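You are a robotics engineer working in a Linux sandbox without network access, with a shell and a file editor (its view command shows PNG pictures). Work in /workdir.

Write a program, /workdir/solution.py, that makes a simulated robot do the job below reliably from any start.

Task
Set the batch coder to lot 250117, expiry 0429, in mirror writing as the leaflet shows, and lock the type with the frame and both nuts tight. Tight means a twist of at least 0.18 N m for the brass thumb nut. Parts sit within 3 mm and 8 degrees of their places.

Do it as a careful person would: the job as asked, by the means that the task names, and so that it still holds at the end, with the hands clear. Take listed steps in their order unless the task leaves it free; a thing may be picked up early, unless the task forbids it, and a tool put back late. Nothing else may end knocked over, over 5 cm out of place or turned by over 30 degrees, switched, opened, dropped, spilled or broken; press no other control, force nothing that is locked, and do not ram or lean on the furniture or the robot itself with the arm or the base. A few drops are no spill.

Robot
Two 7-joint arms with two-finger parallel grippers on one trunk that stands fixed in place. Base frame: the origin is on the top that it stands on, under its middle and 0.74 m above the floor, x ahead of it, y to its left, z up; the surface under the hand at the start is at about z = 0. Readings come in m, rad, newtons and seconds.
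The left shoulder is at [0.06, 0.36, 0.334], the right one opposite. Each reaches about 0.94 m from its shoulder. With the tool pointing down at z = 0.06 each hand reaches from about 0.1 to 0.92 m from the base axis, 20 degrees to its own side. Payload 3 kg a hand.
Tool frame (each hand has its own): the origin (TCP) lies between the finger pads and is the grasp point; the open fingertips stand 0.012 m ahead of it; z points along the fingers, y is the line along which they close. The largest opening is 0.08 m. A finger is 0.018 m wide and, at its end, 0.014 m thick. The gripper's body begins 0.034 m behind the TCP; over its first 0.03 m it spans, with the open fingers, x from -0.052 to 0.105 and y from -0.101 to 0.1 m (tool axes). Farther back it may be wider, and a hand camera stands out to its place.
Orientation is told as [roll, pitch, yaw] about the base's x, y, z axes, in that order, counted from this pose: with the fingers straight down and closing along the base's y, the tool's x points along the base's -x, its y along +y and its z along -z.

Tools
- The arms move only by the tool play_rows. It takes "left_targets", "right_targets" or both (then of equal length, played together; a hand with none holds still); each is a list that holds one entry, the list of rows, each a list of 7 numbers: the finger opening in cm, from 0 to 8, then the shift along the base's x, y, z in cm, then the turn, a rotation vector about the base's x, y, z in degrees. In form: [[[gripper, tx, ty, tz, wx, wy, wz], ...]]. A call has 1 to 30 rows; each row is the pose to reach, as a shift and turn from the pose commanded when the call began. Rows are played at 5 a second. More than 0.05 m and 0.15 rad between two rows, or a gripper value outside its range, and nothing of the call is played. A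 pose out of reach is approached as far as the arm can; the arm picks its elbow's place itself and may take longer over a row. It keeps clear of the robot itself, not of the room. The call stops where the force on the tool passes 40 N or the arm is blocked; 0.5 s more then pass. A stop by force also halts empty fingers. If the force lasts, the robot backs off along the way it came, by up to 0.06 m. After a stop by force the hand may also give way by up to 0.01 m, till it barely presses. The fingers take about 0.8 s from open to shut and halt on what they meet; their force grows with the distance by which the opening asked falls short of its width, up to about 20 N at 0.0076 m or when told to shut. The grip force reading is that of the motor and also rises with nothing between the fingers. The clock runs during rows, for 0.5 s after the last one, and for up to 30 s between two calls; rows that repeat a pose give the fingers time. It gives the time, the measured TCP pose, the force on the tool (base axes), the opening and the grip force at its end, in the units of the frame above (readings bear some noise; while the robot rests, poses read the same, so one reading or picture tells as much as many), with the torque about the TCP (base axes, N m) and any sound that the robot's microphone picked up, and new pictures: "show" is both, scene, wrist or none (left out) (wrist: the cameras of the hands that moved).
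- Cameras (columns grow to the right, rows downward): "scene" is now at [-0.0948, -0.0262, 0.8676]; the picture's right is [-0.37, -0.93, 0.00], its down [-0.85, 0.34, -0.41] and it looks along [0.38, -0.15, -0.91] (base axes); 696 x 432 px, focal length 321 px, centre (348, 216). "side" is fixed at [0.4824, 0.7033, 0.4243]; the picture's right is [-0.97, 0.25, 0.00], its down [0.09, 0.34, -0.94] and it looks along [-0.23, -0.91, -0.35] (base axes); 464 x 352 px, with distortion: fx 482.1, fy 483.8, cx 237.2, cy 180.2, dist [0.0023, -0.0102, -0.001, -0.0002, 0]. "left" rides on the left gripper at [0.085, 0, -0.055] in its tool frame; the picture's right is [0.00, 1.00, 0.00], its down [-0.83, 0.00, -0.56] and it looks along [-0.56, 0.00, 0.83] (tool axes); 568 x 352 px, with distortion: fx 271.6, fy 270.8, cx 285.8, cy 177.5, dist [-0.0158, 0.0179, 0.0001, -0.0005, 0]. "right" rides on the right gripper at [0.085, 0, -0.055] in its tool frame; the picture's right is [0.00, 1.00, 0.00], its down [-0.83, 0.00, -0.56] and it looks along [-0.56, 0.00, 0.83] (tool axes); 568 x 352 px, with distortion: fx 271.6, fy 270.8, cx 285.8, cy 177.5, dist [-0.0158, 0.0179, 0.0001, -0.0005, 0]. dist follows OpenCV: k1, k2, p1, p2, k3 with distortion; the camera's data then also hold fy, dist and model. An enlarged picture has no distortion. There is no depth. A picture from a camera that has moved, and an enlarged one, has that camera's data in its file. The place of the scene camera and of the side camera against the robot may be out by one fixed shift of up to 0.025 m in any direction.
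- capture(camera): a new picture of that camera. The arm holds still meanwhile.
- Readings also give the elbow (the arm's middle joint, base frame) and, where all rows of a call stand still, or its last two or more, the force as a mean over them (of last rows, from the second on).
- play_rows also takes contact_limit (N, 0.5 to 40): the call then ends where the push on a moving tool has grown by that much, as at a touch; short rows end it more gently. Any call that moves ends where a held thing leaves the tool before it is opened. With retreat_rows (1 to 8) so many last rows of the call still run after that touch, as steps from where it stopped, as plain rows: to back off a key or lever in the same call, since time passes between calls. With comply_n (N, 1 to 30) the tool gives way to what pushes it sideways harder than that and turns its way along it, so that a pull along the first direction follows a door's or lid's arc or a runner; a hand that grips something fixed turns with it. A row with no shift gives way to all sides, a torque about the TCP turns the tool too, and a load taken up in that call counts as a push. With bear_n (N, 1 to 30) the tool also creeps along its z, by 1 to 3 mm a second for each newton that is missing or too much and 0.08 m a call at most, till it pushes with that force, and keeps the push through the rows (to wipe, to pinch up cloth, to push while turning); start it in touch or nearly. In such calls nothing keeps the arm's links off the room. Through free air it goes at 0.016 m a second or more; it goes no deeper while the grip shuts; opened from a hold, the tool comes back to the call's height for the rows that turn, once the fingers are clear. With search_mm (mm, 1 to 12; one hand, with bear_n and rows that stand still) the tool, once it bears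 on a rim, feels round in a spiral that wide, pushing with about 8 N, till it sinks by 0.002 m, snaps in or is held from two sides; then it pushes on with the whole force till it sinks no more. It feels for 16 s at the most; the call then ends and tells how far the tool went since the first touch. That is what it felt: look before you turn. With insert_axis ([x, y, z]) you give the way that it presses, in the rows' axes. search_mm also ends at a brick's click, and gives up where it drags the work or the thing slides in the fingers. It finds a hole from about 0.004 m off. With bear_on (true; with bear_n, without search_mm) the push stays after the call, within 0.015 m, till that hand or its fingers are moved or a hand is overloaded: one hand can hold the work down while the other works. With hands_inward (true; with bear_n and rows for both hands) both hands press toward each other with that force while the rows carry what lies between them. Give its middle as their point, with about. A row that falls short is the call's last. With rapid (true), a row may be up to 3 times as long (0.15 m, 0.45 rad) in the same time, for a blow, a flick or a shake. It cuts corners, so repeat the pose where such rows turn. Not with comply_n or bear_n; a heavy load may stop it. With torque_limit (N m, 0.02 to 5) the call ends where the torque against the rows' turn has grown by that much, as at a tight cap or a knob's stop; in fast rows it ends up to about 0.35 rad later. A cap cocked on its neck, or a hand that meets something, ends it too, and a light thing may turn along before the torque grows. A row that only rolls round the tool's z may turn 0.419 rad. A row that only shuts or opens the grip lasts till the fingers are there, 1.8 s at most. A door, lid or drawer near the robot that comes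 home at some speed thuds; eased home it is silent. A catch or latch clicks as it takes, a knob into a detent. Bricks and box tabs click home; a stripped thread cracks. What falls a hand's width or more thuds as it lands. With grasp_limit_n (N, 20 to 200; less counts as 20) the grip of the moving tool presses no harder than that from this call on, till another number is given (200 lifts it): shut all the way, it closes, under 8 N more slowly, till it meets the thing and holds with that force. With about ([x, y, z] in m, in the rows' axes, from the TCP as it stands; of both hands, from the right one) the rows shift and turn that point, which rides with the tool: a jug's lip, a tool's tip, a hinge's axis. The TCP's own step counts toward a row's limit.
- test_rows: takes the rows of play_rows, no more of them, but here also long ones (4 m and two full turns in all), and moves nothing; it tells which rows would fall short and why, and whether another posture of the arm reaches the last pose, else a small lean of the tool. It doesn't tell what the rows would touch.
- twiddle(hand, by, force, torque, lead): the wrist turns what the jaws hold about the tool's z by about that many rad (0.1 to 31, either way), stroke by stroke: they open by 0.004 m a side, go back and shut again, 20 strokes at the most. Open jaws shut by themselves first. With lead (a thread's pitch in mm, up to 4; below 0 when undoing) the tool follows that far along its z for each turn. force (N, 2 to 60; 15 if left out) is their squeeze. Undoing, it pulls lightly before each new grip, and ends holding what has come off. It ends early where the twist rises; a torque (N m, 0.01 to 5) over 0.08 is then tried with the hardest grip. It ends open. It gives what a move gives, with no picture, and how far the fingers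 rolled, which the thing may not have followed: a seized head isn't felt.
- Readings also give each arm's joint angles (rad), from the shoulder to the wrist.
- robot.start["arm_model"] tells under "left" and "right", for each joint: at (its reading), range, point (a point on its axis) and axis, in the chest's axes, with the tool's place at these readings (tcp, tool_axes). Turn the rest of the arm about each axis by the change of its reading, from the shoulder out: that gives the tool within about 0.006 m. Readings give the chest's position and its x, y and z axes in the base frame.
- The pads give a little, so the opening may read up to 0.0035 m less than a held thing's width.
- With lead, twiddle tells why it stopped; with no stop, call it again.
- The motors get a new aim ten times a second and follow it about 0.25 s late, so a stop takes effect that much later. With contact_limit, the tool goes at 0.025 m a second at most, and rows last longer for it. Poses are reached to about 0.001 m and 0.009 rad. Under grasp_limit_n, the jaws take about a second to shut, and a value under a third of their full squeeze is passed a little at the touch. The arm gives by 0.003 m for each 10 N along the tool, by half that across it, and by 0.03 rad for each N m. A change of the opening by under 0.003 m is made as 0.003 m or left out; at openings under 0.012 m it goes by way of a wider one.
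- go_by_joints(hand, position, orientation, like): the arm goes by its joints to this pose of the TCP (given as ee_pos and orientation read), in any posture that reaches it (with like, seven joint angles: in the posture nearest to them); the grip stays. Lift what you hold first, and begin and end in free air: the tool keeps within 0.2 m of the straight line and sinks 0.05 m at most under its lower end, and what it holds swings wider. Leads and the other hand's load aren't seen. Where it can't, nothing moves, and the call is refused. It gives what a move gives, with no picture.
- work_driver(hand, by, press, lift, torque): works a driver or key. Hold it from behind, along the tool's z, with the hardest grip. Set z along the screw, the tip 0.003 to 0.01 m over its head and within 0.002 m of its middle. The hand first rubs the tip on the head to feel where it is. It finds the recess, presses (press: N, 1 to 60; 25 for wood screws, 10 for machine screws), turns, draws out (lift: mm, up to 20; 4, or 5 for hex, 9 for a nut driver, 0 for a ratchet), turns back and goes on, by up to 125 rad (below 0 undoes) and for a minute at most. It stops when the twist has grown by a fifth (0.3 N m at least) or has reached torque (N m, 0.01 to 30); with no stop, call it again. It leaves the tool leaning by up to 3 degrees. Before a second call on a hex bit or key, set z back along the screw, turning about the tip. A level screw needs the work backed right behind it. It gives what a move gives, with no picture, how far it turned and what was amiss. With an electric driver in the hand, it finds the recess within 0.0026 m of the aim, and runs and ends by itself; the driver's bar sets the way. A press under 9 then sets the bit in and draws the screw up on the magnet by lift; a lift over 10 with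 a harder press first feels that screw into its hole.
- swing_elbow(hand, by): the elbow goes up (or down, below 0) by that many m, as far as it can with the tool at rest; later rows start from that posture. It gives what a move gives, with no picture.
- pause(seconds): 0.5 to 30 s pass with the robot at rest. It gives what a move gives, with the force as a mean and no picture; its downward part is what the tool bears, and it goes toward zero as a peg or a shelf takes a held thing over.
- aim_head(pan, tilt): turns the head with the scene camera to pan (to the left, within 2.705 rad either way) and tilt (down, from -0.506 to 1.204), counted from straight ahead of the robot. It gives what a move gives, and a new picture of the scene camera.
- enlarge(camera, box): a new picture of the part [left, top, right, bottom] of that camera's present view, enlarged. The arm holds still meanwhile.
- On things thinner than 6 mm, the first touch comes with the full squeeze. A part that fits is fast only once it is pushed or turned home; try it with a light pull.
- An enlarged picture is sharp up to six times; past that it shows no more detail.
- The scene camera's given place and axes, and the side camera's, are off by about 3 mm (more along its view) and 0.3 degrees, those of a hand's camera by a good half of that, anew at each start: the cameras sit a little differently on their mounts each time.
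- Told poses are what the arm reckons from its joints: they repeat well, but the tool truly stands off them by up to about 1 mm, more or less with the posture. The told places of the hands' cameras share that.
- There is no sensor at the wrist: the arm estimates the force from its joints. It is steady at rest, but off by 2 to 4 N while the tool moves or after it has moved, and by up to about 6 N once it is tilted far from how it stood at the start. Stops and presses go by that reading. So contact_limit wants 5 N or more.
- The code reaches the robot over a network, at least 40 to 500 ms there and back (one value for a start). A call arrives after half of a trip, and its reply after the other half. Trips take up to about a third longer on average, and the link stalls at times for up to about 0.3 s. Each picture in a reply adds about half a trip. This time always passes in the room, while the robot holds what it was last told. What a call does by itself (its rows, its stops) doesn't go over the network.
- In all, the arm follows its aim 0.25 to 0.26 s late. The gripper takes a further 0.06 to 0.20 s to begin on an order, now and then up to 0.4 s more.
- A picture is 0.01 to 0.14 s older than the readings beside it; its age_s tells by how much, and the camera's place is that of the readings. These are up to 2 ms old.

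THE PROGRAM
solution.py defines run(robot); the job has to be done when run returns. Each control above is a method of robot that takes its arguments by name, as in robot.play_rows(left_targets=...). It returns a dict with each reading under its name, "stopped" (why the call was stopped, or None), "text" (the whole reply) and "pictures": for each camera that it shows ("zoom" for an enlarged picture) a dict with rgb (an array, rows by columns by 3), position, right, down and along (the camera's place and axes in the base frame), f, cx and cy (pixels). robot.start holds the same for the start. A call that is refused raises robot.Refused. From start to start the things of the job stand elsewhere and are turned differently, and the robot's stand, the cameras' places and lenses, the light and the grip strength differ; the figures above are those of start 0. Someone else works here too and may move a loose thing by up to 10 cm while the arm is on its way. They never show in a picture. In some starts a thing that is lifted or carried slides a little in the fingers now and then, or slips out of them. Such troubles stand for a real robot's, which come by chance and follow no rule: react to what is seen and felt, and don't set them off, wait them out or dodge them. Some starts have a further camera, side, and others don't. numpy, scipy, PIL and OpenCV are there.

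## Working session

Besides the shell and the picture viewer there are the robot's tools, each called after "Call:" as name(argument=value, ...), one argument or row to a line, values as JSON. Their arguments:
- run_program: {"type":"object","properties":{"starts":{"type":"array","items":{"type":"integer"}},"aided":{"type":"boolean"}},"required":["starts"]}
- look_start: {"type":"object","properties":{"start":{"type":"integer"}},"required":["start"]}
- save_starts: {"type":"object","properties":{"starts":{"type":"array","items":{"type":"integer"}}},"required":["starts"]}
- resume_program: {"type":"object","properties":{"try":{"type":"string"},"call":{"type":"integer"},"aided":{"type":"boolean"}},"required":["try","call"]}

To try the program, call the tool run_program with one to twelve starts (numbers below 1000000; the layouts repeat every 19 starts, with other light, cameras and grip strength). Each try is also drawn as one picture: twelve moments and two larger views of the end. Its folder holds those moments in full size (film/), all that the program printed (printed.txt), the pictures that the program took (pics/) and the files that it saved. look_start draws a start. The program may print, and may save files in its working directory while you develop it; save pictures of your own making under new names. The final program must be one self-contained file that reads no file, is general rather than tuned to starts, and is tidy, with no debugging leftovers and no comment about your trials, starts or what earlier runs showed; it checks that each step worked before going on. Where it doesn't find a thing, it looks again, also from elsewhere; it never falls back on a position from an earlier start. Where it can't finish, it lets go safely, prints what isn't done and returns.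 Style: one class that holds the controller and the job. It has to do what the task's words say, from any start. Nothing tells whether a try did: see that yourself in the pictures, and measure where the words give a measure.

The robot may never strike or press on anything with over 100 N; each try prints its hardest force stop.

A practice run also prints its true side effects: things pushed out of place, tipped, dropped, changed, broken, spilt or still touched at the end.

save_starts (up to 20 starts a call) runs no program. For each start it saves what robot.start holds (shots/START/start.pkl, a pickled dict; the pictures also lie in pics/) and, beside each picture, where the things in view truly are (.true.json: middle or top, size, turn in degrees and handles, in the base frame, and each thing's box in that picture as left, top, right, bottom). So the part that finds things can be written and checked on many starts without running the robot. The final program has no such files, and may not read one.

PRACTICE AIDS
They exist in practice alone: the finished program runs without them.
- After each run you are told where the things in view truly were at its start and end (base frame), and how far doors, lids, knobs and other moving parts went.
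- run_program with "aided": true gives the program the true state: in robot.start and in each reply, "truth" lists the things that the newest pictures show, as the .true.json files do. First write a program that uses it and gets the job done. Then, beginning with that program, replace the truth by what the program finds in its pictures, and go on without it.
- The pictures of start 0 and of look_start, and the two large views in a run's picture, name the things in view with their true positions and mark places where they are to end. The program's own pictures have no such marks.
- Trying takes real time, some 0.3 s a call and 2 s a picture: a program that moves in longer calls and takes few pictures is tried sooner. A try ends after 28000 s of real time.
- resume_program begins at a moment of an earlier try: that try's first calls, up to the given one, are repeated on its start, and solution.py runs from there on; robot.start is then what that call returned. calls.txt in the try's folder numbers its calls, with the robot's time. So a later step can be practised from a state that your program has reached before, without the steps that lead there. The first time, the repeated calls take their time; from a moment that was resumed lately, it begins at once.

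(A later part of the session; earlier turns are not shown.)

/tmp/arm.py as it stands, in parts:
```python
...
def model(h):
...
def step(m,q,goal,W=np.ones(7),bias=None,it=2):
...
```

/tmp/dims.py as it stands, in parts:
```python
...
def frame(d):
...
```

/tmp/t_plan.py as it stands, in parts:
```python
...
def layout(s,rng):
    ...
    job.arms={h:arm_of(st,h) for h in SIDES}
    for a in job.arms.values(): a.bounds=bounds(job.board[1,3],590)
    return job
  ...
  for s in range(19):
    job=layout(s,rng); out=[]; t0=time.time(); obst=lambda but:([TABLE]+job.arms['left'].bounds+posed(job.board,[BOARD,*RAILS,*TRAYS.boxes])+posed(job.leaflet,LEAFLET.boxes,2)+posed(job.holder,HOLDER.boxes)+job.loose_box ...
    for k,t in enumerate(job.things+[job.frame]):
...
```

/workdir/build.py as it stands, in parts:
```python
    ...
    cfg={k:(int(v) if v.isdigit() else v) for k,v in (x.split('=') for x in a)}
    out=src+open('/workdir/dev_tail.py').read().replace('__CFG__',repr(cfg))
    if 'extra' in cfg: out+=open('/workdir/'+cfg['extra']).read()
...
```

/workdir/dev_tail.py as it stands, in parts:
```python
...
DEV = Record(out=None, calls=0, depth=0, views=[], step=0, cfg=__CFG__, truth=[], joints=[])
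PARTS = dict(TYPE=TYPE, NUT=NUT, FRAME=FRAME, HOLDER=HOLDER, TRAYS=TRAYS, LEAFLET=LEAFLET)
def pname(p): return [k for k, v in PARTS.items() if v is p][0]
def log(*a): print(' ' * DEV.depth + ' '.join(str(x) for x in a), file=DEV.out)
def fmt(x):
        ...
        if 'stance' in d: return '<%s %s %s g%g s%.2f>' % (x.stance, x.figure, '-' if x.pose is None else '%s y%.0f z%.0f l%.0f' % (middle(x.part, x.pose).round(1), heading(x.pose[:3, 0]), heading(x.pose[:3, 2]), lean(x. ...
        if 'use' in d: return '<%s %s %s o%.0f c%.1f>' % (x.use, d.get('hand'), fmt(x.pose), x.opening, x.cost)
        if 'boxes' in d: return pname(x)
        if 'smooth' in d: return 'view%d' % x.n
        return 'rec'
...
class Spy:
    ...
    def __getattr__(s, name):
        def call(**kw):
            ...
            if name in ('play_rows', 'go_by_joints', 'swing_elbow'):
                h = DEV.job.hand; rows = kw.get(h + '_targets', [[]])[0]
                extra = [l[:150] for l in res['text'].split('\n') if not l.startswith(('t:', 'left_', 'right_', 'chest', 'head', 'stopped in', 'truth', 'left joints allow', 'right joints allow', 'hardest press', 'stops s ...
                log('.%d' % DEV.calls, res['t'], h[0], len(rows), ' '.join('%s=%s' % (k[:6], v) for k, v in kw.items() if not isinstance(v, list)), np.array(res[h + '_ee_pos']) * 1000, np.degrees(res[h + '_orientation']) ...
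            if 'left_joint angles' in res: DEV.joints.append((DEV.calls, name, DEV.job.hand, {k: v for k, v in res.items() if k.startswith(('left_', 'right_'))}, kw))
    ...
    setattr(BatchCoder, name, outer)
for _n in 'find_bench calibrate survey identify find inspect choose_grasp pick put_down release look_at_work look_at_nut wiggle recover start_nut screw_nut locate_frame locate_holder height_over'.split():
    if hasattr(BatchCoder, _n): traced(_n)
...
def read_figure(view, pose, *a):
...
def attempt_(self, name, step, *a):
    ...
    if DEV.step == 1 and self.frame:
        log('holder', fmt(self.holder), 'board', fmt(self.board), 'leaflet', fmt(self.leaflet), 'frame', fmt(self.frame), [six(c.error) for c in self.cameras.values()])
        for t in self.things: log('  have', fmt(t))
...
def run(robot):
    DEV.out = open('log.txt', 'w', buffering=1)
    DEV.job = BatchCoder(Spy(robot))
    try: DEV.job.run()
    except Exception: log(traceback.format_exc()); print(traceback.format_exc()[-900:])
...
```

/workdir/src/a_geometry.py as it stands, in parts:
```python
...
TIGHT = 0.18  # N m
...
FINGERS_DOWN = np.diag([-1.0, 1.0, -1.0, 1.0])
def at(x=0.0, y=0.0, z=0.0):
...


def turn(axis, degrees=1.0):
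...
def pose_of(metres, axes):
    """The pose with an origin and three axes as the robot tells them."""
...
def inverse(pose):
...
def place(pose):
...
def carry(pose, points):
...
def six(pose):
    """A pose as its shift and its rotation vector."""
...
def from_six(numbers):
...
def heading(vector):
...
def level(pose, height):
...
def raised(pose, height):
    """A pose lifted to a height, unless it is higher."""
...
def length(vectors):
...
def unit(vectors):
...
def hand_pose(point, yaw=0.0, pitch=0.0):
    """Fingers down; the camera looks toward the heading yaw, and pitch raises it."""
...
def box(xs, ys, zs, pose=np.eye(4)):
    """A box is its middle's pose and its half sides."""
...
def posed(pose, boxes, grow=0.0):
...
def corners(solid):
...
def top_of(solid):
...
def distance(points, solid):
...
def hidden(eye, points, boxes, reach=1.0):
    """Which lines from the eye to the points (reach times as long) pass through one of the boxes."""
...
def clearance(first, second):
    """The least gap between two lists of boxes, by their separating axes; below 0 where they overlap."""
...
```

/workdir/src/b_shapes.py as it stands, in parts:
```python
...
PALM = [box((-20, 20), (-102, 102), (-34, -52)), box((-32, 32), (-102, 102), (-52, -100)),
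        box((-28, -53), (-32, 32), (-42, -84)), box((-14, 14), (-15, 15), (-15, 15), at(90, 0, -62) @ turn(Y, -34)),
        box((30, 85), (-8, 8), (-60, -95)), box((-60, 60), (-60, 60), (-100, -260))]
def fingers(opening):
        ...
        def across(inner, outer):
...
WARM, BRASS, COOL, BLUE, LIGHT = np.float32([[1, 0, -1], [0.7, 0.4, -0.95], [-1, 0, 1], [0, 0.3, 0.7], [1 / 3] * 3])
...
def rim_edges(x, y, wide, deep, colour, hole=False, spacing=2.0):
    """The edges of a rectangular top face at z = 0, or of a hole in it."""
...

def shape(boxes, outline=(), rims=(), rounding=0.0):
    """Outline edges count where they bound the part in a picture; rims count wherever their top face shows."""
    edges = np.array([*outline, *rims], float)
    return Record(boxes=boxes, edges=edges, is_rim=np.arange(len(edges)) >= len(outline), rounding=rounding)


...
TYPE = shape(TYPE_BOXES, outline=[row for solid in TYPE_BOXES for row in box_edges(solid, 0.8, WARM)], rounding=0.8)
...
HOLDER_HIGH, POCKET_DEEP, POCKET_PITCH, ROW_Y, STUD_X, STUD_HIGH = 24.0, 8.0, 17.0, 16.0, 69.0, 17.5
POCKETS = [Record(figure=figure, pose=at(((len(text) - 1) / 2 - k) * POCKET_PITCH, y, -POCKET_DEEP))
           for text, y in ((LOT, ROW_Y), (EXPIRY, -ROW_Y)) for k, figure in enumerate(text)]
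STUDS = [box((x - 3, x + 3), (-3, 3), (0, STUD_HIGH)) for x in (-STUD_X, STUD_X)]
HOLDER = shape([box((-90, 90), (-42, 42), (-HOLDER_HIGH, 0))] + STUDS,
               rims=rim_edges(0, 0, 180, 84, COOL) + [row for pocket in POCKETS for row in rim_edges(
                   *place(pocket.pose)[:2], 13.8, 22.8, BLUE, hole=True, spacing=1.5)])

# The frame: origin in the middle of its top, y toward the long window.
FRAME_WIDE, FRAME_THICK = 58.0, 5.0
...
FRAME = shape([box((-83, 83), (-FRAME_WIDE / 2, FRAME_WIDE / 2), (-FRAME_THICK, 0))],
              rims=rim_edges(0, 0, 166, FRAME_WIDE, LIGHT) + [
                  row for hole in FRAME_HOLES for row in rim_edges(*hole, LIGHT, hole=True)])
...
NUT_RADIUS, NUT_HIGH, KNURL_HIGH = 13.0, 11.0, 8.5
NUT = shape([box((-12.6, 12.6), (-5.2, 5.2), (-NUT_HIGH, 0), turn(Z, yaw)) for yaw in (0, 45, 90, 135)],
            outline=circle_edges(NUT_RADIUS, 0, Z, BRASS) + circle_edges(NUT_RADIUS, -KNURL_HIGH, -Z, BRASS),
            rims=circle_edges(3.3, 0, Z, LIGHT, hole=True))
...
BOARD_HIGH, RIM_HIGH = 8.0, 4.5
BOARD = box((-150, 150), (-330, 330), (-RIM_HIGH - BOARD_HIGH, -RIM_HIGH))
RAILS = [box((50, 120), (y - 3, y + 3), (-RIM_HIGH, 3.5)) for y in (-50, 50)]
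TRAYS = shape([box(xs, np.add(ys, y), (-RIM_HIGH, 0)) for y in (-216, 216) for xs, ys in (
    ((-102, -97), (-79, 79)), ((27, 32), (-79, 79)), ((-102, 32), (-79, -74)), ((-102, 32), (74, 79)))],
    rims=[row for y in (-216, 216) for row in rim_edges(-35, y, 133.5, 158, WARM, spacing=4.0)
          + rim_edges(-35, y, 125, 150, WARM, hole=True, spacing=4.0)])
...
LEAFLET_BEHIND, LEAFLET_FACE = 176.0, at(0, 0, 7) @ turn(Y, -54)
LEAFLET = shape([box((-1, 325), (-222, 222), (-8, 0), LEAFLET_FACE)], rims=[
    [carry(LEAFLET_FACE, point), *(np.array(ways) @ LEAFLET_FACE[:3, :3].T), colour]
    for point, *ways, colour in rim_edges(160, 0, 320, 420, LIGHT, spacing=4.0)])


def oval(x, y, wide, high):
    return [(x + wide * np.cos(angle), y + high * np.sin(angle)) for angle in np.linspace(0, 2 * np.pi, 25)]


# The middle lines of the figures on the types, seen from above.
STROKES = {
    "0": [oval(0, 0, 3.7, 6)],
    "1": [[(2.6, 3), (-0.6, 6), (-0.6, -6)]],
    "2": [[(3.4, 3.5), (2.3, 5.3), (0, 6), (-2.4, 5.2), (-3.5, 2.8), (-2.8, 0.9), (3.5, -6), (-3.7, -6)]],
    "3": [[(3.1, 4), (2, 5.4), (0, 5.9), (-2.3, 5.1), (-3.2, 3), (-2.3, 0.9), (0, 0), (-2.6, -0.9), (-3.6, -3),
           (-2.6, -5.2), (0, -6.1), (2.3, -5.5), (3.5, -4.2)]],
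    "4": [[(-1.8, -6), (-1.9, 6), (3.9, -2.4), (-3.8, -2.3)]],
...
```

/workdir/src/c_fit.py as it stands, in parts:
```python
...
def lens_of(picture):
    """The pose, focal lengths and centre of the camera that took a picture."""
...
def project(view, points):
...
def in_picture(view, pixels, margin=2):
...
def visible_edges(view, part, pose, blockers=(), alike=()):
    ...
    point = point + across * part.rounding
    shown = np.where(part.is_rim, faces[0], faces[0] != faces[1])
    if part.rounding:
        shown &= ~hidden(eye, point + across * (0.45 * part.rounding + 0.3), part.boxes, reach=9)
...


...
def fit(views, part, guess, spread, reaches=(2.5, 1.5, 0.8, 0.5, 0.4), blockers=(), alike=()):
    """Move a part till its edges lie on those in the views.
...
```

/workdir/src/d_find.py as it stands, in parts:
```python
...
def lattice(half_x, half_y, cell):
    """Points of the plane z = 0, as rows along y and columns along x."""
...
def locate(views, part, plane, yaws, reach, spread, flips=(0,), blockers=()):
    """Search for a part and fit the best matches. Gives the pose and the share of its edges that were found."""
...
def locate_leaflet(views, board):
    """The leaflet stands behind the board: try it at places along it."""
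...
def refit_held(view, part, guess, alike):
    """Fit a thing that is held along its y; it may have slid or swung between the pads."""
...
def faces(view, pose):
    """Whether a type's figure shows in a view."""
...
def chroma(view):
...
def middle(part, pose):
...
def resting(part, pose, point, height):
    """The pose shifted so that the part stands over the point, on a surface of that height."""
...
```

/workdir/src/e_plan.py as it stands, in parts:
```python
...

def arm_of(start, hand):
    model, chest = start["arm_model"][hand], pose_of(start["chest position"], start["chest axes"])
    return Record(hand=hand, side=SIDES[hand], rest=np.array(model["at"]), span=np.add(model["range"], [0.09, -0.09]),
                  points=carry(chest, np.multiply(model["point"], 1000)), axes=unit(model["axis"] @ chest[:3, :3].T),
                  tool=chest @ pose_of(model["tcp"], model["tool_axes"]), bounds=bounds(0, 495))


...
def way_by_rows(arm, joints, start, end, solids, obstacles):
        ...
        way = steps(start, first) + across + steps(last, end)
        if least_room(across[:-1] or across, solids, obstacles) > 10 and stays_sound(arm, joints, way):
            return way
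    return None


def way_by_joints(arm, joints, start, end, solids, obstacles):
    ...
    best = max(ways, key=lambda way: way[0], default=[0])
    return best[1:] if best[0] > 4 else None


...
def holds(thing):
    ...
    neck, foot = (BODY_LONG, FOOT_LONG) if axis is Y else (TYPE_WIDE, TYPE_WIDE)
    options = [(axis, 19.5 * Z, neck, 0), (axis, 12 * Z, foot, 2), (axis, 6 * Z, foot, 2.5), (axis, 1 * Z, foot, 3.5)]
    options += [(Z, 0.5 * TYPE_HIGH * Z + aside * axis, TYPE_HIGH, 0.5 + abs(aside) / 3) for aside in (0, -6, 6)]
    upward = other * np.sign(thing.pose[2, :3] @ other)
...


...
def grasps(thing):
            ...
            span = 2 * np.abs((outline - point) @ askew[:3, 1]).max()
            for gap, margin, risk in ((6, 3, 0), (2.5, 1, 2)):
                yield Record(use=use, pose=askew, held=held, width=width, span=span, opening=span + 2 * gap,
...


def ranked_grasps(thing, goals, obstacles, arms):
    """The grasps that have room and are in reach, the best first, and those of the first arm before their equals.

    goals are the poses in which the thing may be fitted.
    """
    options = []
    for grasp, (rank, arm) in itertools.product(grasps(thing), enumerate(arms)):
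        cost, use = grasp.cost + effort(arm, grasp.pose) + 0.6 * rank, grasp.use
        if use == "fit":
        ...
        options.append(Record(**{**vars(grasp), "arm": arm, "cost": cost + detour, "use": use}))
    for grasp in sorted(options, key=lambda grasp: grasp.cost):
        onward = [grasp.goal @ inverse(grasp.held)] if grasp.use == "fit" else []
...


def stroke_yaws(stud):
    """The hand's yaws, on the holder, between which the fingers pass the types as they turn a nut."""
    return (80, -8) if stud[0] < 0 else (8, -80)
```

View /workdir/v/m.png

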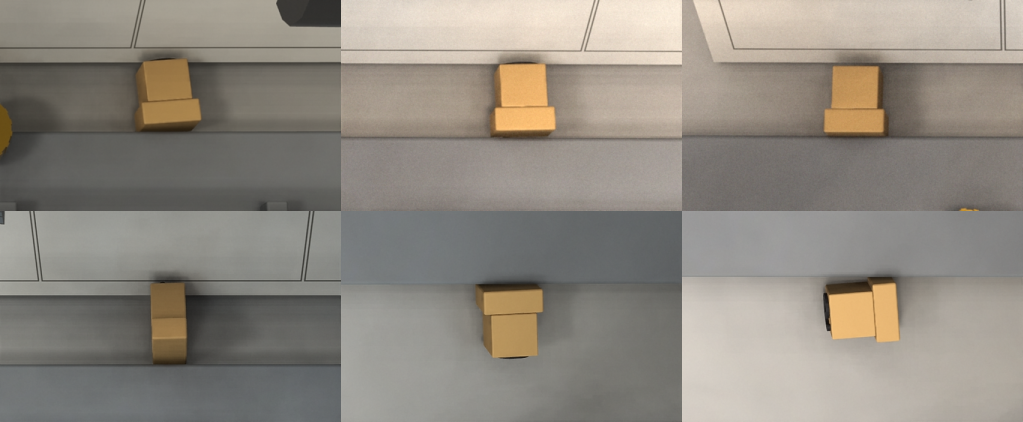

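```bash
cd /workdir && python3 - <<'E'
p='src/e_plan.py'; s=open(p).read()
s=s.replace("""    options = [(axis, 19.5 * Z, neck, 0), (axis, 12 * Z, foot, 2), (axis, 6 * Z, foot, 2.5), (axis, 1 * Z, foot, 3.5)]
""","""    options = [(axis, 19.5 * Z, neck, 0)] + [(axis, height * Z, foot, 3.5 - height / 8) for height in (13, 10, 6, 1)]
""")
s=s.replace("for gap, margin, risk in ((6, 3, 0), (2.5, 1, 2)):","for gap, margin, risk in ((6, 3, 0), (2.5, 1, 2), (2.5, -1, 9)):")
s=s.replace("""        if least_room(across[:-1] or across, solids, obstacles) > 10 and stays_sound(arm, joints, way):
""","""        needed = min(10, least_room([first, last], solids, obstacles) - 1)
        if least_room(across, solids, obstacles) > max(needed, 0) and stays_sound(arm, joints, way):
""")
s=s.replace("return best[1:] if best[0] > 4 else None","return best[1:] if best[0] > 0 else None")
s=s.replace("""    return Record(hand=hand, side=SIDES[hand], rest=np.array(model["at"]), span=np.add(model["range"], [0.09, -0.09]),
                  points=carry(chest, np.multiply(model["point"], 1000)), axes=unit(model["axis"] @ chest[:3, :3].T),
                  tool=chest @ pose_of(model["tcp"], model["tool_axes"]), bounds=bounds(0, 495))
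""","""    camera = lens_of(start["pictures"][hand])
    camera.mount, camera.error, camera.tint = inverse(told_pose(start, hand)) @ camera.pose, np.eye(4), 0.0
    return Record(hand=hand, side=SIDES[hand], rest=np.array(model["at"]), span=np.add(model["range"], [0.09, -0.09]),
                  points=carry(chest, np.multiply(model["point"], 1000)), axes=unit(model["axis"] @ chest[:3, :3].T),
                  tool=chest @ pose_of(model["tcp"], model["tool_axes"]), bounds=bounds(0, 495), camera=camera)
""")
s=s.replace("""def arm_of(start, hand):""","""def told_pose(readings, hand):
    axes = Rotation.from_euler("xyz", readings[f"{hand}_orientation"]).as_matrix().T
    return pose_of(readings[f"{hand}_ee_pos"], axes) @ FINGERS_DOWN


def arm_of(start, hand):""")
open(p,'w').write(s)

p='src/b_shapes.py'; s=open(p).read()
s=s.replace('''def shape(boxes, outline=(), rims=(), rounding=0.0):
    """Outline edges count where they bound the part in a picture; rims count wherever their top face shows."""
    edges = np.array([*outline, *rims], float)
    return Record(boxes=boxes, edges=edges, is_rim=np.arange(len(edges)) >= len(outline), rounding=rounding)
''','''def shape(boxes, outline=(), rims=(), rounding=0.0, covers=()):
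    """Outline edges count where they bound the part in a picture; rims count wherever their top face shows.

    covers are boxes that go with the part and may hide its edges.
    """
    edges = np.array([*outline, *rims], float)
    return Record(boxes=boxes, edges=edges, is_rim=np.arange(len(edges)) >= len(outline), rounding=rounding,
                  covers=covers)


def posed_edges(pose, rows):
    return [[carry(pose, point), *(np.array(ways) @ pose[:3, :3].T), colour] for point, *ways, colour in rows]
''')
s=s.replace('''HOLDER = shape([box((-90, 90), (-42, 42), (-HOLDER_HIGH, 0))] + STUDS,
               rims=rim_edges(0, 0, 180, 84, COOL) + [row for pocket in POCKETS for row in rim_edges(
                   *place(pocket.pose)[:2], 13.8, 22.8, BLUE, hole=True, spacing=1.5)])
''','''BLOCK = box((-90, 90), (-42, 42), (-HOLDER_HIGH, 0))
HOLDER_RIMS = rim_edges(0, 0, 180, 84, COOL) + [row for pocket in POCKETS for row in rim_edges(
    *place(pocket.pose)[:2], 13.8, 22.8, BLUE, hole=True, spacing=1.5)]
''')
s=s.replace('''LEAFLET = shape([box((-1, 325), (-222, 222), (-8, 0), LEAFLET_FACE)], rims=[
    [carry(LEAFLET_FACE, point), *(np.array(ways) @ LEAFLET_FACE[:3, :3].T), colour]
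    for point, *ways, colour in rim_edges(160, 0, 320, 420, LIGHT, spacing=4.0)])
''','''LEAFLET = shape([box((-1, 325), (-222, 222), (-8, 0), LEAFLET_FACE)],
                rims=posed_edges(LEAFLET_FACE, rim_edges(160, 0, 320, 420, LIGHT, spacing=4.0)))


def holder_with(fitted):
    """The shape of the holder with some parts, each at its pose, on it."""
    rims, covers = HOLDER_RIMS, posed(np.eye(4), STUDS, 1)
    for part, pose in fitted:
        if part is FRAME:
            rims = rims + posed_edges(pose, FRAME.edges)
            covers += posed(pose, [box((-84, 84), (-30, 30), (-FRAME_THICK, -1))])
        else:
            covers += posed(pose, part.boxes, 1)
    return shape([BLOCK, *STUDS, *(solid for part, pose in fitted for solid in posed(pose, part.boxes))],
                 rims=rims, covers=covers)
''')
open(p,'w').write(s)

p='src/c_fit.py'; s=open(p).read()
s=s.replace("""    shown = np.where(part.is_rim, faces[0], faces[0] != faces[1])
""","""    shown = np.where(part.is_rim, faces[0], faces[0] != faces[1]) & ~hidden(eye, point, part.covers)
""")
open(p,'w').write(s)
E
cat > src/f_job.py <<'E'


# ---------------------------------------------------------------- the controller and the job

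SURVEY = [(430, 170, 280, 25), (360, 250, 270, 35)]  # x, y to the hand's own side, z, pitch
FURTHER_SURVEY = [(330, 60, 230, 30), (500, 100, 240, 30), (470, 350, 260, 30), (380, 360, 250, 40)]
FRAME_SEAT, NUT_SEAT = 6.0, 17.0  # the heights of their tops over the holder, once they are home
HOLDER_TOP = BOARD_HIGH + HOLDER_HIGH
TOP_CORNERS = corners(BLOCK) * [1, 1, 0]
TRIES = 6


class BatchCoder:
    """One arm works at a time, and the other waits aside. A step that goes wrong raises RuntimeError."""

    def __init__(self, robot):
        self.robot, self.readings = robot, robot.start
        self.arm, self.other = (arm_of(robot.start, hand) for hand in SIDES)
        self.aim, self.opening, self.held = self.pose(), 80.0, None
        self.board = self.leaflet = self.holder = self.frame = None
        self.things, self.fitted = [], []
        self.chance = np.random.default_rng(0)

    def run(self):
        todo = [("finding the holder and the frame", self.find_bench)]
        todo += [(f"type {k + 1}, a {pocket.figure}", self.set_type, pocket) for k, pocket in enumerate(POCKETS)]
        todo += [("the frame", self.set_frame)]
        todo += [(f"nut {k + 1}", self.set_nut, np.array([x, 0, 0])) for k, x in enumerate((-STUD_X, STUD_X))]
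        while todo and self.attempt(*todo[0]):
            todo.pop(0)
        self.attempt("clearing the hands", self.clear_hands)
        print("Not done: " + "; ".join(step[0] for step in todo) if todo else "The coder is set and locked.")

    def attempt(self, name, step, *arguments):
        for count in range(TRIES):
            try:
                if count:
                    self.recover()
                step(*arguments)
                return True
            except (RuntimeError, self.robot.Refused) as trouble:
                print(f"Trouble with {name}: {trouble}")
        return False

    def recover(self):
        """Lay down what is held, and see anew where everything is."""
        self.let_go()
        if self.frame:
            self.look_over([self.look() for _ in self.stops(SURVEY)])

    def let_go(self):
        if self.held:
            self.move(raised(self.aim, LOW_WAY))
            self.put_down()
        else:
            self.grip(max(self.opening, min(80, self.width() + 4)))
            self.move(raised(self.aim, LOW_WAY))

    def clear_hands(self):
        self.let_go()
        self.park()

    # ------------------------------------------------------------ moving

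    def pose(self):
        return told_pose(self.readings, self.arm.hand)

    def width(self):
        return 1000 * self.readings[f"{self.arm.hand}_width"]

    def note(self, readings, aim):
        """Take in the end of a move toward an aim. Gives why it was stopped, or None."""
        self.readings = readings
        self.aim = self.pose() if readings["stopped"] or aim is None else aim
        if self.held and self.width() < self.held.width - 3:
            self.held = None
            raise RuntimeError("it slipped out of the fingers")
        return readings["stopped"]

    def play(self, poses, **options):
        """Play rows through the poses. Gives why they were stopped, or None."""
        for first in range(0, len(poses), 20):
            some = poses[first:first + 20]
            targets = {f"{self.arm.hand}_targets": [as_rows(self.aim, some, self.opening)]}
            stopped = self.note(self.robot.play_rows(**targets, **options), None if "bear_n" in options else some[-1])
            if stopped:
                return stopped
        return None

    def follow(self, poses):
        """Go through free air. The readings scatter about the pose commanded, so they only mend its reckoning."""
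        stopped = self.play(poses)
        miss = six(inverse(self.aim) @ self.pose())
        if stopped or length(miss[:3]) > 6 or length(miss[3:]) > 4:
            self.aim = self.pose()
            raise RuntimeError(stopped or "the arm fell short")
        self.aim = self.aim @ from_six(0.3 * miss)

    def move(self, pose):
        self.follow(steps(self.aim, pose))

    def feel(self, pose, limit=9):
        """Move slowly till something is touched. Gives how far from the pose the hand ends."""
        self.play(steps(self.aim, pose, stride=5), contact_limit=limit)
        return length(place(pose) - place(self.pose()))

    def grip(self, opening):
        self.opening = opening
        self.play([self.aim], grasp_limit_n=50)

    def travel(self, pose):
        """Go over everything to a pose: low and by rows where that leaves the arm in good postures."""
        solids = PALM + fingers(self.opening or self.width())
        if self.held:
            solids += posed(self.held.pose, self.held.thing.part.boxes)
        task = (self.arm, np.array(self.readings[f"{self.arm.hand}_joint angles"]), self.aim, pose, solids,
                self.obstacles())
        if way := way_by_rows(*task):
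            self.follow(way)
        elif way := way_by_joints(*task):
            first, last, joints = way
            self.move(first)
            orientation = Rotation.from_matrix((last @ FINGERS_DOWN)[:3, :3]).as_euler("xyz")
            if self.note(self.robot.go_by_joints(hand=self.arm.hand, position=(place(last) / 1000).tolist(),
                                                 orientation=orientation.tolist(), like=joints.tolist()), last):
                raise RuntimeError(self.readings["stopped"])
            self.move(pose)
        else:
            raise RuntimeError("no way is free")

    def park(self):
        self.travel(hand_pose((450, 310 * self.arm.side, 510)))

    def use(self, arm):
        """Let an arm take over."""
        if arm is not self.arm:
            self.park()
            self.arm, self.other = arm, self.arm
            self.aim, self.opening = self.pose(), min(80.0, self.width())

    # ------------------------------------------------------------ what stands where

    def fitted_boxes(self, *parts):
        return [solid for part, pose in self.fitted if part in parts for solid in posed(self.holder @ pose, part.boxes)]

    def holder_boxes(self):
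        return posed(self.holder, [BLOCK, *STUDS]) + self.fitted_boxes(TYPE, FRAME, NUT)

    def loose_boxes(self, grow=0.0, but=None):
        return [solid for thing in self.things if thing is not but for solid in posed(thing.pose, thing.part.boxes, grow)]

    def frame_boxes(self):
        """The frame while it lies loose."""
        return [] if self.frame.pose is None else posed(self.frame.pose, FRAME.boxes)

    def obstacles(self, but=None):
        if not self.frame:
            return self.arm.bounds + [box((0, 900), (-900, 900), (0, 100)), box((520, 900), (-900, 900), (0, 170))]
        return ([TABLE, *self.arm.bounds] + posed(self.board, [BOARD, *RAILS, *TRAYS.boxes]) + self.holder_boxes()
                + posed(self.leaflet, LEAFLET.boxes, 1.5) + self.loose_boxes(but=but)
                + (self.frame_boxes() if but is not self.frame else []))

    def supports(self):
        solids = posed(self.holder, [BLOCK]) + self.fitted_boxes(FRAME) + self.frame_boxes()
        return sorted(solids + posed(self.board, [BOARD]) + [TABLE], key=top_of, reverse=True)

    def warm_fixtures(self):
        """What has the colour of the loose things without being one."""
        return (posed(self.board, TRAYS.boxes, 2) + posed(self.leaflet, LEAFLET.boxes, 1)
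                + posed(self.holder, STUDS, 2) + posed(np.eye(4), self.fitted_boxes(TYPE, NUT), 2))

    # ------------------------------------------------------------ looking

    def look(self, points=None):
        """A picture from the working hand: all that its camera sees, or enlarged round some points."""
        camera = self.arm.camera
        centre = half = camera.size / 2
        if points is not None:
            camera.pose = self.pose() @ camera.mount @ camera.error
            pixels = project(camera, points)
            half = half * np.clip((np.ptp(pixels, axis=0) / camera.size).max(), 1 / 6, 1)
            centre = np.clip((pixels.min(0) + pixels.max(0)) / 2, half, camera.size - half)
        window = np.rint(np.r_[centre - half, centre + half]).astype(int).tolist()
        picture = self.robot.enlarge(camera=self.arm.hand, box=window)["pictures"]["zoom"]
        view = lens_of(picture)
        view.hand_pose, view.told, view.pose = view.pose @ inverse(camera.mount), view.pose, view.pose @ camera.error
        view.smooth = cv2.GaussianBlur(np.float32(picture["rgb"]), (0, 0), 0.7)
        view.blockers, view.tint = posed(view.hand_pose, fingers(self.width()), 1.0), camera.tint
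        return view

    def stops(self, stops):
        """Take each hand in turn to the stops on its side, the working hand first."""
        for arm in (self.arm, self.other):
            self.use(arm)
            self.opening = 80.0
            for x, y, z, pitch in stops:
                pose = hand_pose((x, y * arm.side, z), pitch=pitch)
                if can_reach(arm, pose):
                    self.travel(pose)
                    yield arm

    def find_bench(self):
        self.holder, self.frame, views = None, None, []
        self.use(self.other)
        for arm in self.stops(SURVEY):
            views.append((arm.camera, self.look()))
            arm.camera.tint = np.median(chroma(views[-1][1]))
        self.locate_holder([view for _, view in views])
        for arm in (self.arm, self.other):
            self.calibrate(arm)
        for camera, view in views:
            view.pose = view.told @ camera.error
        self.look_over([view for _, view in views])

    def look_over(self, views):
        """Find the large parts in some wide views, and then go and look for the small ones."""
        board, share = locate(views, TRAYS, at(320, 0, BOARD_HIGH + RIM_HIGH), range(-8, 9), (120, 200),
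                              [5, 5, 0.01, 0.01, 0.01, 2])
        if share < 0.3:
            raise RuntimeError("the board is not found")
        self.board, self.leaflet = board, locate_leaflet(views, board)
        self.arm.bounds = self.other.bounds = bounds(board[1, 3], 590)
        self.locate_holder(views)
        if not self.fitted_boxes(FRAME):
            self.locate_frame(views)
        self.survey(SURVEY)

    def locate_holder(self, views):
        yaws, flips = range(0, 180, 3), (0, 180)
        if self.holder is not None:
            yaws, flips = heading(self.holder[:3, 0]) + np.arange(-60, 61, 3), (0,)
        pose, share = locate(views, holder_with(self.fitted), at(320, 0, HOLDER_TOP), yaws, (200, 300),
                             [5, 5, 1, 0.5, 0.5, 3], flips)
        if share < 0.3:
            raise RuntimeError("the holder is not found")
        self.holder = level(pose, HOLDER_TOP)

    def locate_frame(self, views):
        pose, share = locate(views, FRAME, at(350, 0, 21), range(0, 180, 3), (220, 350), [5, 5, 1, 0.5, 0.5, 3],
                             (0, 180), self.holder_boxes())
        if share < 0.4:
            raise RuntimeError("the frame is not found")
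        self.frame = Record(part=FRAME, stance="frame", pose=pose, ground=BOARD_HIGH, figure=None, looks=0)

    def calibrate(self, arm):
        """Find how a camera truly sits on its hand, from the holder as seen from three sides."""
        self.use(arm)
        sightings = []
        for yaw in (0, -90, -180):
            poses = (hand_pose(place(self.holder) + [x, 0, 100], arm.side * (yaw + off)) @ at(x=10)
                     for x in (0, 40) for off in (0, 20, -20))
            self.travel(first_of((pose for pose in poses if can_reach(arm, pose)), "the holder is out of reach"))
            view = self.look(carry(self.holder, TOP_CORNERS))
            pose, share = fit([view], holder_with([]), self.holder, [5, 5, 5, 2, 2, 2], (5, 4, 3, 2, 1, 0.6, 0.4))
            if share < 0.4:
                raise RuntimeError("the holder is not where it was")
            sightings.append((view.told, inverse(view.pose) @ pose))

        def holder(numbers):
            return self.holder @ at(*numbers[6:8]) @ turn(Z, numbers[8])

        def misses(numbers):
            return np.concatenate([numbers[:6] / [2, 2, 2, 0.2, 0.2, 0.2]] + [
                six(inverse(holder(numbers)) @ told @ from_six(numbers) @ seen) / [0.3, 0.3, 0.3, 0.15, 0.15, 0.1]
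                for told, seen in sightings])

        best = least_squares(misses, np.zeros(9))
        if np.abs(best.fun).max() > 12:
            raise RuntimeError("the views of the holder disagree")
        arm.camera.error, self.holder = from_six(best.x), holder(best.x)

    def survey(self, stops):
        for _ in self.stops(stops):
            self.scan()

    def scan(self):
        """Bring the list of loose things up to date with what the camera shows from where it stands."""
        view, tried = self.look(), []
        tall = self.holder_boxes() + self.frame_boxes()
        self.things = [thing for thing in self.things if not has_gone(view, thing, tall)]
        while len(tried) < 25:
            spots = [spot for spot in warm_spots(view, self.warm_fixtures() + self.loose_boxes(4))
                     if unit(place(view.pose) - spot)[2] > 0.72 and in_picture(view, project(view, spot), 14)
                     and abs(spot[1]) < 570 and all(length(spot - other) > 8 for other in tried)]
            if not spots:
                break
            tried.append(spots[0])
            self.identify(spots[0])

    def identify(self, point):
        """Look closely at a place, and note what stands there in place of what was thought to."""
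        self.things = [thing for thing in self.things if length((middle(thing.part, thing.pose) - point)[:2]) > 10]
        view = self.look(point + 24 * np.vstack([np.eye(3), -np.eye(3)]))
        thing = recognise(view, point, self.supports(), self.warm_fixtures() + self.loose_boxes(1))
        if thing:
            centre = middle(thing.part, thing.pose)
            self.things = [other for other in self.things if length(middle(other.part, other.pose) - centre) > 11]
            self.things.append(thing)
        return thing

    def find(self, part, figure=None):
        """The loose thing to go for: one that is known to be right, else a type that has not been read."""
        for stops in ([], SURVEY, FURTHER_SURVEY):
            if stops:
                self.survey(stops)
            options = [thing for thing in self.things if thing.part is part and (
                thing.figure == figure or thing.figure is None and (thing.stance != "upright" or thing.looks < 2))]
            if options:
                return min(options, key=lambda thing: (thing.figure != figure, thing.stance != "upright", -thing.score))
        raise RuntimeError("none is to be seen")

    def inspect(self, thing, grasp):
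        """Look at a thing from close by. Gives what is there now, or None."""
        self.use(grasp.arm)
        self.opening = grasp.opening
        centre = middle(thing.part, thing.pose)
        yaw = heading(-thing.pose[:3, 2]) if "side" in thing.stance else yaw_of(grasp.pose)
        poses = (hand_pose(centre + above * Z, yaw + off) @ at(x=behind)
                 for above, behind in ((70, 0), (110, 0), (110, 50), (150, 120))
                 for off in (0, 45, -45, 90, -90, 135, -135, 180))
        self.travel(first_of((pose for pose in poses if has_room(pose, grasp.opening, 0, self.obstacles(), 5)
                              and can_reach(self.arm, pose)), "there is no room to look at it"))
        if thing is self.frame:
            return self.inspect_frame()
        seen = self.identify(centre)
        self.scan()
        if seen and seen.stance == thing.stance:
            seen.looks = thing.looks + 1
            seen.figure = seen.figure or (thing.figure if "side" in seen.stance else None)
        return seen

    def inspect_frame(self):
        pose, share = fit([self.look()], FRAME, self.frame.pose, [4, 4, 1, 1, 1, 2], (5, 3, 2, 1, 0.6),
                          self.holder_boxes() + self.loose_boxes(1))
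        if share < 0.5:
            raise RuntimeError("the frame is not where it was")
        self.frame.pose = pose
        self.scan()
        return self.frame

    def look_at_work(self, points):
        """Measure where the holder stands, and how the held thing sits in the fingers."""
        part = self.held.thing.part
        own = [corners(solid) for solid in posed(self.pose() @ self.held.pose, part.boxes, 4)]
        view = self.look(np.vstack([carry(self.holder, points), *own]))
        pose, share = refit_held(view, part, view.hand_pose @ self.held.pose, self.fitted_boxes(TYPE))
        if share < 0.3:
            raise RuntimeError("it does not show in the fingers as it should")
        self.held.pose = inverse(view.hand_pose) @ pose
        pose, share = fit([view], holder_with(self.fitted), self.holder, [2, 2, 0.5, 0.2, 0.2, 0.7],
                          (3, 2, 1.2, 0.7, 0.5), posed(pose, part.boxes, 1.5))
        if share < 0.3:
            raise RuntimeError("the holder is not where it was")
        self.holder = level(pose, pose[2, 3])

    # ------------------------------------------------------------ picking up and putting down

    def choose_grasp(self, thing, goals):
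        return first_of(ranked_grasps(thing, goals, self.obstacles(but=thing), (self.arm, self.other)),
                        "there is no room to take hold of it")

    def take(self, part, figure, seats):
        """Pick up a thing so that it can be fitted, after standing it up or moving it if need be.

        seats are the poses on the holder that it may have. Gives the one to go for.
        """
        for _ in range(10):
            goals = [self.holder @ seat for seat in seats]
            thing = self.frame if part is FRAME else self.find(part, figure)
            seen = self.inspect(thing, self.choose_grasp(thing, goals))
            if not seen or seen.part is not part or length(middle(part, seen.pose) - middle(part, thing.pose)) > 25:
                continue
            if seen.figure != figure and (seen.figure or seen.stance == "upright"):
                continue
            grasp = self.choose_grasp(seen, goals)
            self.pick(seen, grasp)
            if grasp.use == "fit":
                return inverse(self.holder) @ grasp.goal
            self.put_down(goals, grasp.use == "tilt")
        raise RuntimeError("it could not be brought into a good hold")

    def pick(self, thing, grasp):
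        self.use(grasp.arm)
        self.opening = grasp.opening
        self.travel(at(z=35) @ grasp.pose)
        if self.feel(grasp.pose) > 2.5:
            raise RuntimeError("the fingers met something on the way down")
        self.grip(0)
        if not grasp.width - 3.5 < self.width() < grasp.span + 1:
            self.grip(grasp.opening)
            raise RuntimeError("the fingers did not close on it")
        self.held = Record(thing=thing, pose=grasp.held, width=min(self.width(), grasp.width))
        self.things = [other for other in self.things if other is not thing]
        if thing is self.frame:
            thing.pose = None
        self.move(at(z=35) @ self.aim)

    def put_down(self, goals=(), tilt=False):
        """Set the held thing on a free part of the board; with goals, where it can be taken in a better way."""
        held, pitch = self.held, upright_pitch(inverse(self.aim))
        if tilt:
            pitch = LOWEST_PITCH if held.thing.stance == "on its head" else max(LOWEST_PITCH, upright_pitch(held.pose))
        pose, thing = first_of(itertools.chain(self.landings(pitch, goals), self.landings(pitch, ())),
                               "there is no room to put it down")
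        self.travel(at(z=20) @ pose)
        if self.feel(at(z=-0.7) @ pose, 7) > 8:
            raise RuntimeError("it met something on the way down")
        self.release(min(80, held.width + 12), 45)
        if thing.part is FRAME:
            self.frame = thing
        else:
            self.things.append(thing)

    def landings(self, pitch, goals):
        """The hand's poses in which the held thing would rest on the board, each with the thing as it would stand."""
        part, held, obstacles = self.held.thing.part, self.held.pose, self.obstacles()
        standing = [solid for solid in obstacles if top_of(solid) > BOARD_HIGH + 1]
        spots = carry(self.board, lattice(120, 300, 15).reshape(-1, 3))
        room = np.min([distance(spots, solid) for solid in standing], 0)
        cost = length(spots - [400, 150 * self.arm.side, 0]) / 100 - np.minimum(room, 50) / 10
        for spot in spots[np.argsort(cost)][:150:3]:
            for yaw in sorted(range(0, 360, 30), key=lambda yaw: abs(twist(self.arm, hand_pose(spot, yaw)) + 45)):
                landed = resting(part, hand_pose(spot, yaw, pitch) @ held, spot, BOARD_HIGH)
                pose, flat = landed @ inverse(held), resting(part, settled(landed), spot, BOARD_HIGH)
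                if (effort(self.arm, pose) > 2.5 or clearance(posed(landed, part.boxes), standing) < 8
                        or not has_room(pose, self.held.width + 12, BOARD_HIGH, obstacles, 2)
                        or not can_reach(self.arm, pose)):
                    continue
                thing = Record(**{**vars(self.held.thing), "pose": flat, "stance": stance_of(part, flat),
                                  "ground": BOARD_HIGH, "looks": 0})
                if not goals or any(ranked_grasps(thing, goals, obstacles, (self.arm, self.other), limit=3)):
                    yield pose, thing

    def release(self, opening, rise):
        self.held = None
        self.grip(opening)
        self.move(at(z=rise) @ self.aim)

    # ------------------------------------------------------------ fitting

    def hand_for(self, pose):
        """The hand's pose that gives the held thing this pose on the holder."""
        return self.holder @ pose @ inverse(self.held.pose)

    def height_over(self, seat):
        return (inverse(self.holder @ seat) @ self.pose() @ self.held.pose)[2, 3]

    def bring(self, seat, high, low, points):
        """Bring the held thing over its seat, and look at it from two heights."""
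        self.travel(self.hand_for(at(z=high) @ seat))
        self.look_at_work(TOP_CORNERS)
        self.move(self.hand_for(at(z=low + 12) @ seat))
        if self.feel(self.hand_for(at(z=low) @ seat)) > 3:
            raise RuntimeError("it met something over the holder")
        self.look_at_work(points)

    def set_type(self, pocket):
        seats = [pocket.pose @ turn(Z, flip) for flip in ((0, 180) if pocket.figure == "0" else (0,))]
        seat = self.take(TYPE, pocket.figure, seats)
        around = carry(pocket.pose, corners(box((-25, 25), (-20, 20), (POCKET_DEEP, POCKET_DEEP))))
        self.bring(seat, 45, 13, around)
        for count in range(4):
            self.move(self.hand_for(at(*self.chance.normal(0, 0.3 * count, 2), POCKET_DEEP + 1.5) @ seat))
            self.play([self.aim] * 3, bear_n=8, search_mm=3, insert_axis=[0, 0, -1])
            if self.height_over(seat) < 1.5:
                break
            self.move(at(z=14 - self.height_over(seat)) @ self.aim)
            self.look_at_work(around)
        else:
            raise RuntimeError("it does not go into its pocket")
        self.release(self.width() + 3.5, 30)
        view = self.look(carry(self.holder @ seat, corners(box((-14, 14), (-14, 14), (15, 30)))))
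        figure, match, pose = read_figure(view, self.holder @ seat, 2.0)
        if match < 0.55 or figure != pocket.figure or figure != "0" and pose[:3, 1] @ self.holder[:3, 1] < 0:
            raise RuntimeError("its figure does not show in the pocket")
        self.fitted.append((TYPE, pocket.pose))

    def set_frame(self):
        seat = self.take(FRAME, None, [at(z=FRAME_SEAT)])
        on_studs = STUD_HIGH + FRAME_THICK - FRAME_SEAT
        self.bring(seat, 60, on_studs + 5, TOP_CORNERS)
        for count in range(8):
            if self.feel(self.hand_for(seat), 6) > 5:
                self.wiggle(0.8 + 0.2 * count)
                self.feel(at(z=-self.height_over(seat)) @ self.aim, 8)
            if self.height_over(seat) < 2:
                break
            self.move(at(z=on_studs + 5 - self.height_over(seat)) @ self.aim)
            self.look_at_work(TOP_CORNERS)
        else:
            raise RuntimeError("it does not go over the studs")
        self.release(FRAME_WIDE + 8, 70)
        pose, share = fit([self.look()], FRAME, self.holder @ seat, [2, 2, 3, 2, 2, 1],
                          blockers=self.fitted_boxes(TYPE) + posed(self.holder, STUDS, 1))
        if share < 0.4 or np.abs(six(inverse(self.holder @ seat) @ pose)).max() > 2.5:
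            raise RuntimeError("it does not lie flat on the holder")
        self.fitted.append((FRAME, seat))

    def wiggle(self, span):
        """Press lightly and circle, so that the frame's holes find the studs."""
        pressed = at(z=-1.6) @ self.aim
        angles = np.linspace(0, 6 * np.pi, 18)
        circle = [at(radius * np.cos(angle), radius * np.sin(angle)) @ turned_about(
            place(pressed), turn(Z, 0.5 * np.sin(1.7 * angle)), pressed)
            for angle, radius in zip(angles, span * np.linspace(0.4, 1.2, 18))]
        self.play([pressed, *circle, pressed])

    def set_nut(self, stud):
        seat = at(*stud + NUT_SEAT * Z)
        if not any(part is NUT and length(place(pose) - place(seat)) < 1 for part, pose in self.fitted):
            self.start_nut(stud)
            self.fitted.append((NUT, seat))
        self.screw_nut(stud)

    def stroke_ways(self, stud):
        """For each arm and each way round: a cost, the arm, and the yaws on the holder between which it turns a nut."""
        for arm, flip in itertools.product((self.arm, self.other), (0, 180)):
            yaws = np.add((80, -8) if stud[0] < 0 else (8, -80), flip)  # so the fingers pass the types
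            poses = [self.holder @ hand_pose(stud + NUT_SEAT * Z, yaw) for yaw in np.linspace(*yaws, 5)]
            if can_reach(arm, *poses):
                yield max(effort(arm, pose) for pose in poses) + 0.8 * (arm is not self.arm), arm, yaws

    def start_nut(self, stud):
        """Slide a nut over the tip of a stud."""
        self.take(NUT, None, [at(*stud + NUT_SEAT * Z) @ turn(Z, yaw) for yaw in range(0, 360, 30)])
        yaws = [yaws[0] for _, arm, yaws in sorted(self.stroke_ways(stud), key=lambda way: way[0]) if arm is self.arm]
        yaw = (yaws + [-self.arm.side * 45 - heading(self.holder[:3, 0])])[0]
        self.held.pose = self.held.pose @ turn(Z, -yaw_of(FINGERS_DOWN @ self.held.pose))
        on_tip = at(*stud + (STUD_HIGH + NUT_HIGH) * Z) @ turn(Z, yaw)
        around = stud + corners(box((-30, 30), (-30, 30), (FRAME_SEAT, FRAME_SEAT)))
        self.bring(on_tip, 30, 4, around)
        for count in range(4):
            self.move(self.hand_for(at(*self.chance.normal(0, 0.3 * count, 2), 1.5) @ on_tip))
            self.play([self.aim] * 3, bear_n=6, search_mm=2.5, insert_axis=[0, 0, -1])
            if -8 < self.height_over(on_tip) < -2.5:
                break
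            self.move(at(z=5 - self.height_over(on_tip)) @ self.aim)
            self.look_at_work(around)
        else:
            raise RuntimeError("it does not go onto its stud")
        self.release(33, 0)

    def look_at_nut(self, nut):
        view = self.look(carry(nut, corners(box((-22, 22), (-22, 22), (-14, 2)))))
        pose, share = fit([view], NUT, nut, [1.5, 1.5, 2, 0.2, 0.2, 0.1], (3, 2, 1.2, 0.7, 0.5),
                          alike=self.fitted_boxes(TYPE))
        if share < 0.3:
            raise RuntimeError("the nut does not show on its stud")
        return at(*place(pose)) @ turn(Z, heading(self.holder[:3, 0]))

    def screw_nut(self, stud):
        """Turn a nut down, stroke by stroke, till the twist has twice passed the limit with the nut on the frame."""
        _, arm, (first, last) = first_of(sorted(self.stroke_ways(stud), key=lambda way: way[0]), "it is out of reach")
        nut, grasp = self.holder @ at(*stud + (NUT_SEAT + 6) * Z), hand_pose([0, 0, PAD - 1], first)
        if arm is not self.arm or length(six(inverse(nut @ grasp) @ self.aim)) > 10:
            self.move(raised(self.aim, LOW_WAY))
            self.use(arm)
            self.opening = 33.0
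            self.travel(at(z=20) @ nut @ grasp)
            nut = self.look_at_nut(nut)
            if self.feel(nut @ grasp) > 2.5:
                raise RuntimeError("the fingers met something beside the nut")
        tight = 0
        for stroke in range(60):
            if stroke % 4 == 0 or tight:
                nut = self.look_at_nut(nut)
            seated = nut[2, 3] - self.holder[2, 3] < NUT_SEAT + 1.2
            if tight >= 2 and seated:
                self.move(at(z=60) @ self.aim)
                return
            self.move(nut @ grasp)
            self.grip(0)
            if abs(self.width() - 2 * NUT_RADIUS) > 3.5:
                self.grip(33)
                raise RuntimeError("the fingers did not close on the nut")
            end = turned_about(place(self.aim), turn(Z, last - first), at(z=-0.3) @ self.aim)
            stopped = self.play(steps(self.aim, end), torque_limit=1.4 * TIGHT)
            tight = tight + 1 if stopped and "torque" in stopped else 0
            self.grip(33)
            nut = at(z=0 if stopped else -0.24) @ nut
            self.move(nut @ grasp)
        raise RuntimeError("the nut does not come tight")


def run(robot):
    BatchCoder(robot).run()
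E
python3 - <<'E'
p='/workdir/src/e_plan.py'; s=open(p).read()
s=s[:s.index("\n\ndef stroke_yaws")]
s=s.replace("def ranked_grasps(thing, goals, obstacles, arms):","def ranked_grasps(thing, goals, obstacles, arms, limit=np.inf):")
s=s.replace("    goals are the poses in which the thing may be fitted.\n","    goals are the poses in which the thing may be fitted; limit is the most that a grasp may cost.\n")
s=s.replace("""    for grasp, (rank, arm) in itertools.product(grasps(thing), enumerate(arms)):
""","""    for grasp, (rank, arm) in itertools.product((g for g in grasps(thing) if g.cost < limit), enumerate(arms)):
""")
s=s.replace("for grasp in sorted(options, key=lambda grasp: grasp.cost):","for grasp in sorted((grasp for grasp in options if grasp.cost < limit), key=lambda grasp: grasp.cost):")
s+='''

def first_of(options, trouble):
    for option in options:
        return option
    raise RuntimeError(trouble)
'''
open(p,'w').write(s)
p='/workdir/dev_tail.py'; s=open(p).read()
s=s.replace("HOLDER=HOLDER, ","").replace("def pname(p): return [k for k, v in PARTS.items() if v is p][0]","def pname(p): return ([k for k, v in PARTS.items() if v is p] + ['HOLDER'])[0]")
s=s.replace("DEV.job.hand","DEV.job.arm.hand").replace("d.get('hand')","d['arm'].hand if 'arm' in d else ''").replace("        if 'boxes' in d: return pname(x)","        if 'boxes' in d: return pname(x)\n        if 'hand' in d: return x.hand")
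s=s.replace("""    DEV.job = BatchCoder(Spy(robot))
""","""    if 'step' in DEV.cfg:
        DEV.job = BatchCoder.__new__(BatchCoder); DEV.job.robot = Spy(robot)
    else: DEV.job = BatchCoder(Spy(robot))
""")
s=s.replace("[six(c.error) for c in self.cameras.values()]","[six(a.camera.error) for a in (self.arm, self.other)]")
s=s.replace("locate_holder height_over'","locate_holder height_over look_over'")
s=s.replace("'q3 %.1f q7 %.0f' % (res[h + '_joint angles'][2], np.degrees(res[h + '_joint angles'][6]))","'q3 %.1f q7 %.0f' % (res[h + '_joint angles'][2], np.degrees(res[h + '_joint angles'][6])), 'UNSOUND' if not is_sound(DEV.job.arm, np.array(res[h + '_joint angles'])) else ''")
s=s.replace("h[0], len(rows),","h[0], len(rows) if rows else 'HOP',")
open(p,'w').write(s)
p='/workdir/devlib.py'; s=open(p).read()
s=s.replace("HOLDER=HOLDER, ","")
open(p,'w').write(s)
s=open('/tmp/t_plan.py').read()
s=s.replace("posed(job.holder,HOLDER.boxes)","job.holder_boxes()").replace("LEAFLET.boxes,2","LEAFLET.boxes,1.5")
s=s.replace("    for a in job.arms.values(): a.bounds","    job.arm,job.other=job.arms.values()\n    for a in job.arms.values(): a.bounds")
s+='''    for arm in job.arms.values():
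        for x,y,z,pitch in SURVEY+FURTHER_SURVEY+[(450,310,510,0)]:
            if not can_reach(arm,hand_pose((x,y*arm.side,z),pitch=pitch)): print('   unreachable stop',arm.hand,x,y)
    for x in (-69,69):
        w=[(round(c,1),a.hand[0],int(y[0])) for c,a,y in job.stroke_ways(np.array([x,0,0]))]
        if min(w)[0]>1.5: print('   strokes',x,w)
'''
open('/tmp/t_plan.py','w').write(s)
E
python3 /tmp/t_plan.py | sed 's/np.float64//g'
```

```text
0 1.2s move wide side(188,-282) l p0 c16.9; fit frame(435,-70) r p0 c6.8
1 2.1s fit upright(351,388) r p0 c6.8; move wide side(464,102) l p-19 c13.7; move wide side(463,235) l p-20 c14.5; move upright(177,357) r p-20 c9.8; move wide side(287,-269) l p0 c10.1
   strokes -69 [((8.9), 'r', 80), ((1.8), 'r', 260)]
2 0.8s move wide side(161,67) r p0 c6.5
3 0.5s move upright(395,137) l p0 c5.5; move upright(122,54) r p-20 c7.8
4 0.5s move upright(211,295) r p0 c8.1; move upright(491,-5) l p0 c5.5
5 0.5s 
   unreachable stop left 470 350
   unreachable stop left 380 360
6 1.3s move wide side(514,67) l p-19 c14.1; move upright(206,278) r p0 c8.0; move upright(219,-176) l p0 c6.7
7 0.5s fit upright(223,156) r p0 c6.1; move upright(211,325) r p0 c8.3
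   strokes -69 [((1.6), 'l', 80), ((9.9), 'r', 80), ((1.7), 'r', 260)]
8 0.9s move upright(490,-94) r p0 c6.1; move wide side(264,-279) l p0 c7.4
9 1.2s move upright(498,-5) l p20 c6.9; move rrow side(516,-169) r p-19 c12.7; move wide side(187,-335) l p-20 c9.1
   unreachable stop left 470 350
   unreachable stop left 380 360
10 0.6s move wide side(169,185) r p0 c7.4; move upright(217,-304) l p0 c7.5
11 0.5s move upright(490,191) l p0 c5.5
12 0.5s 
13 0.5s move upright(212,314) r p0 c8.2; move upright(230,-191) l p0 c6.8
   strokes -69 [((2.1), 'l', 80), ((2.1), 'r', 260)]
14 0.5s move upright(483,-168) r p0 c6.1
15 0.5s 
16 0.6s move upright(405,44) l p0 c5.5; move upright(217,-380) l p0 c8.0; tilt wide side(183,-191) l p39 c6.4
17 0.7s move upright(167,244) r p-20 c9.0; move rrow side(109,72) r p20 c7.9
18 0.5s 
```

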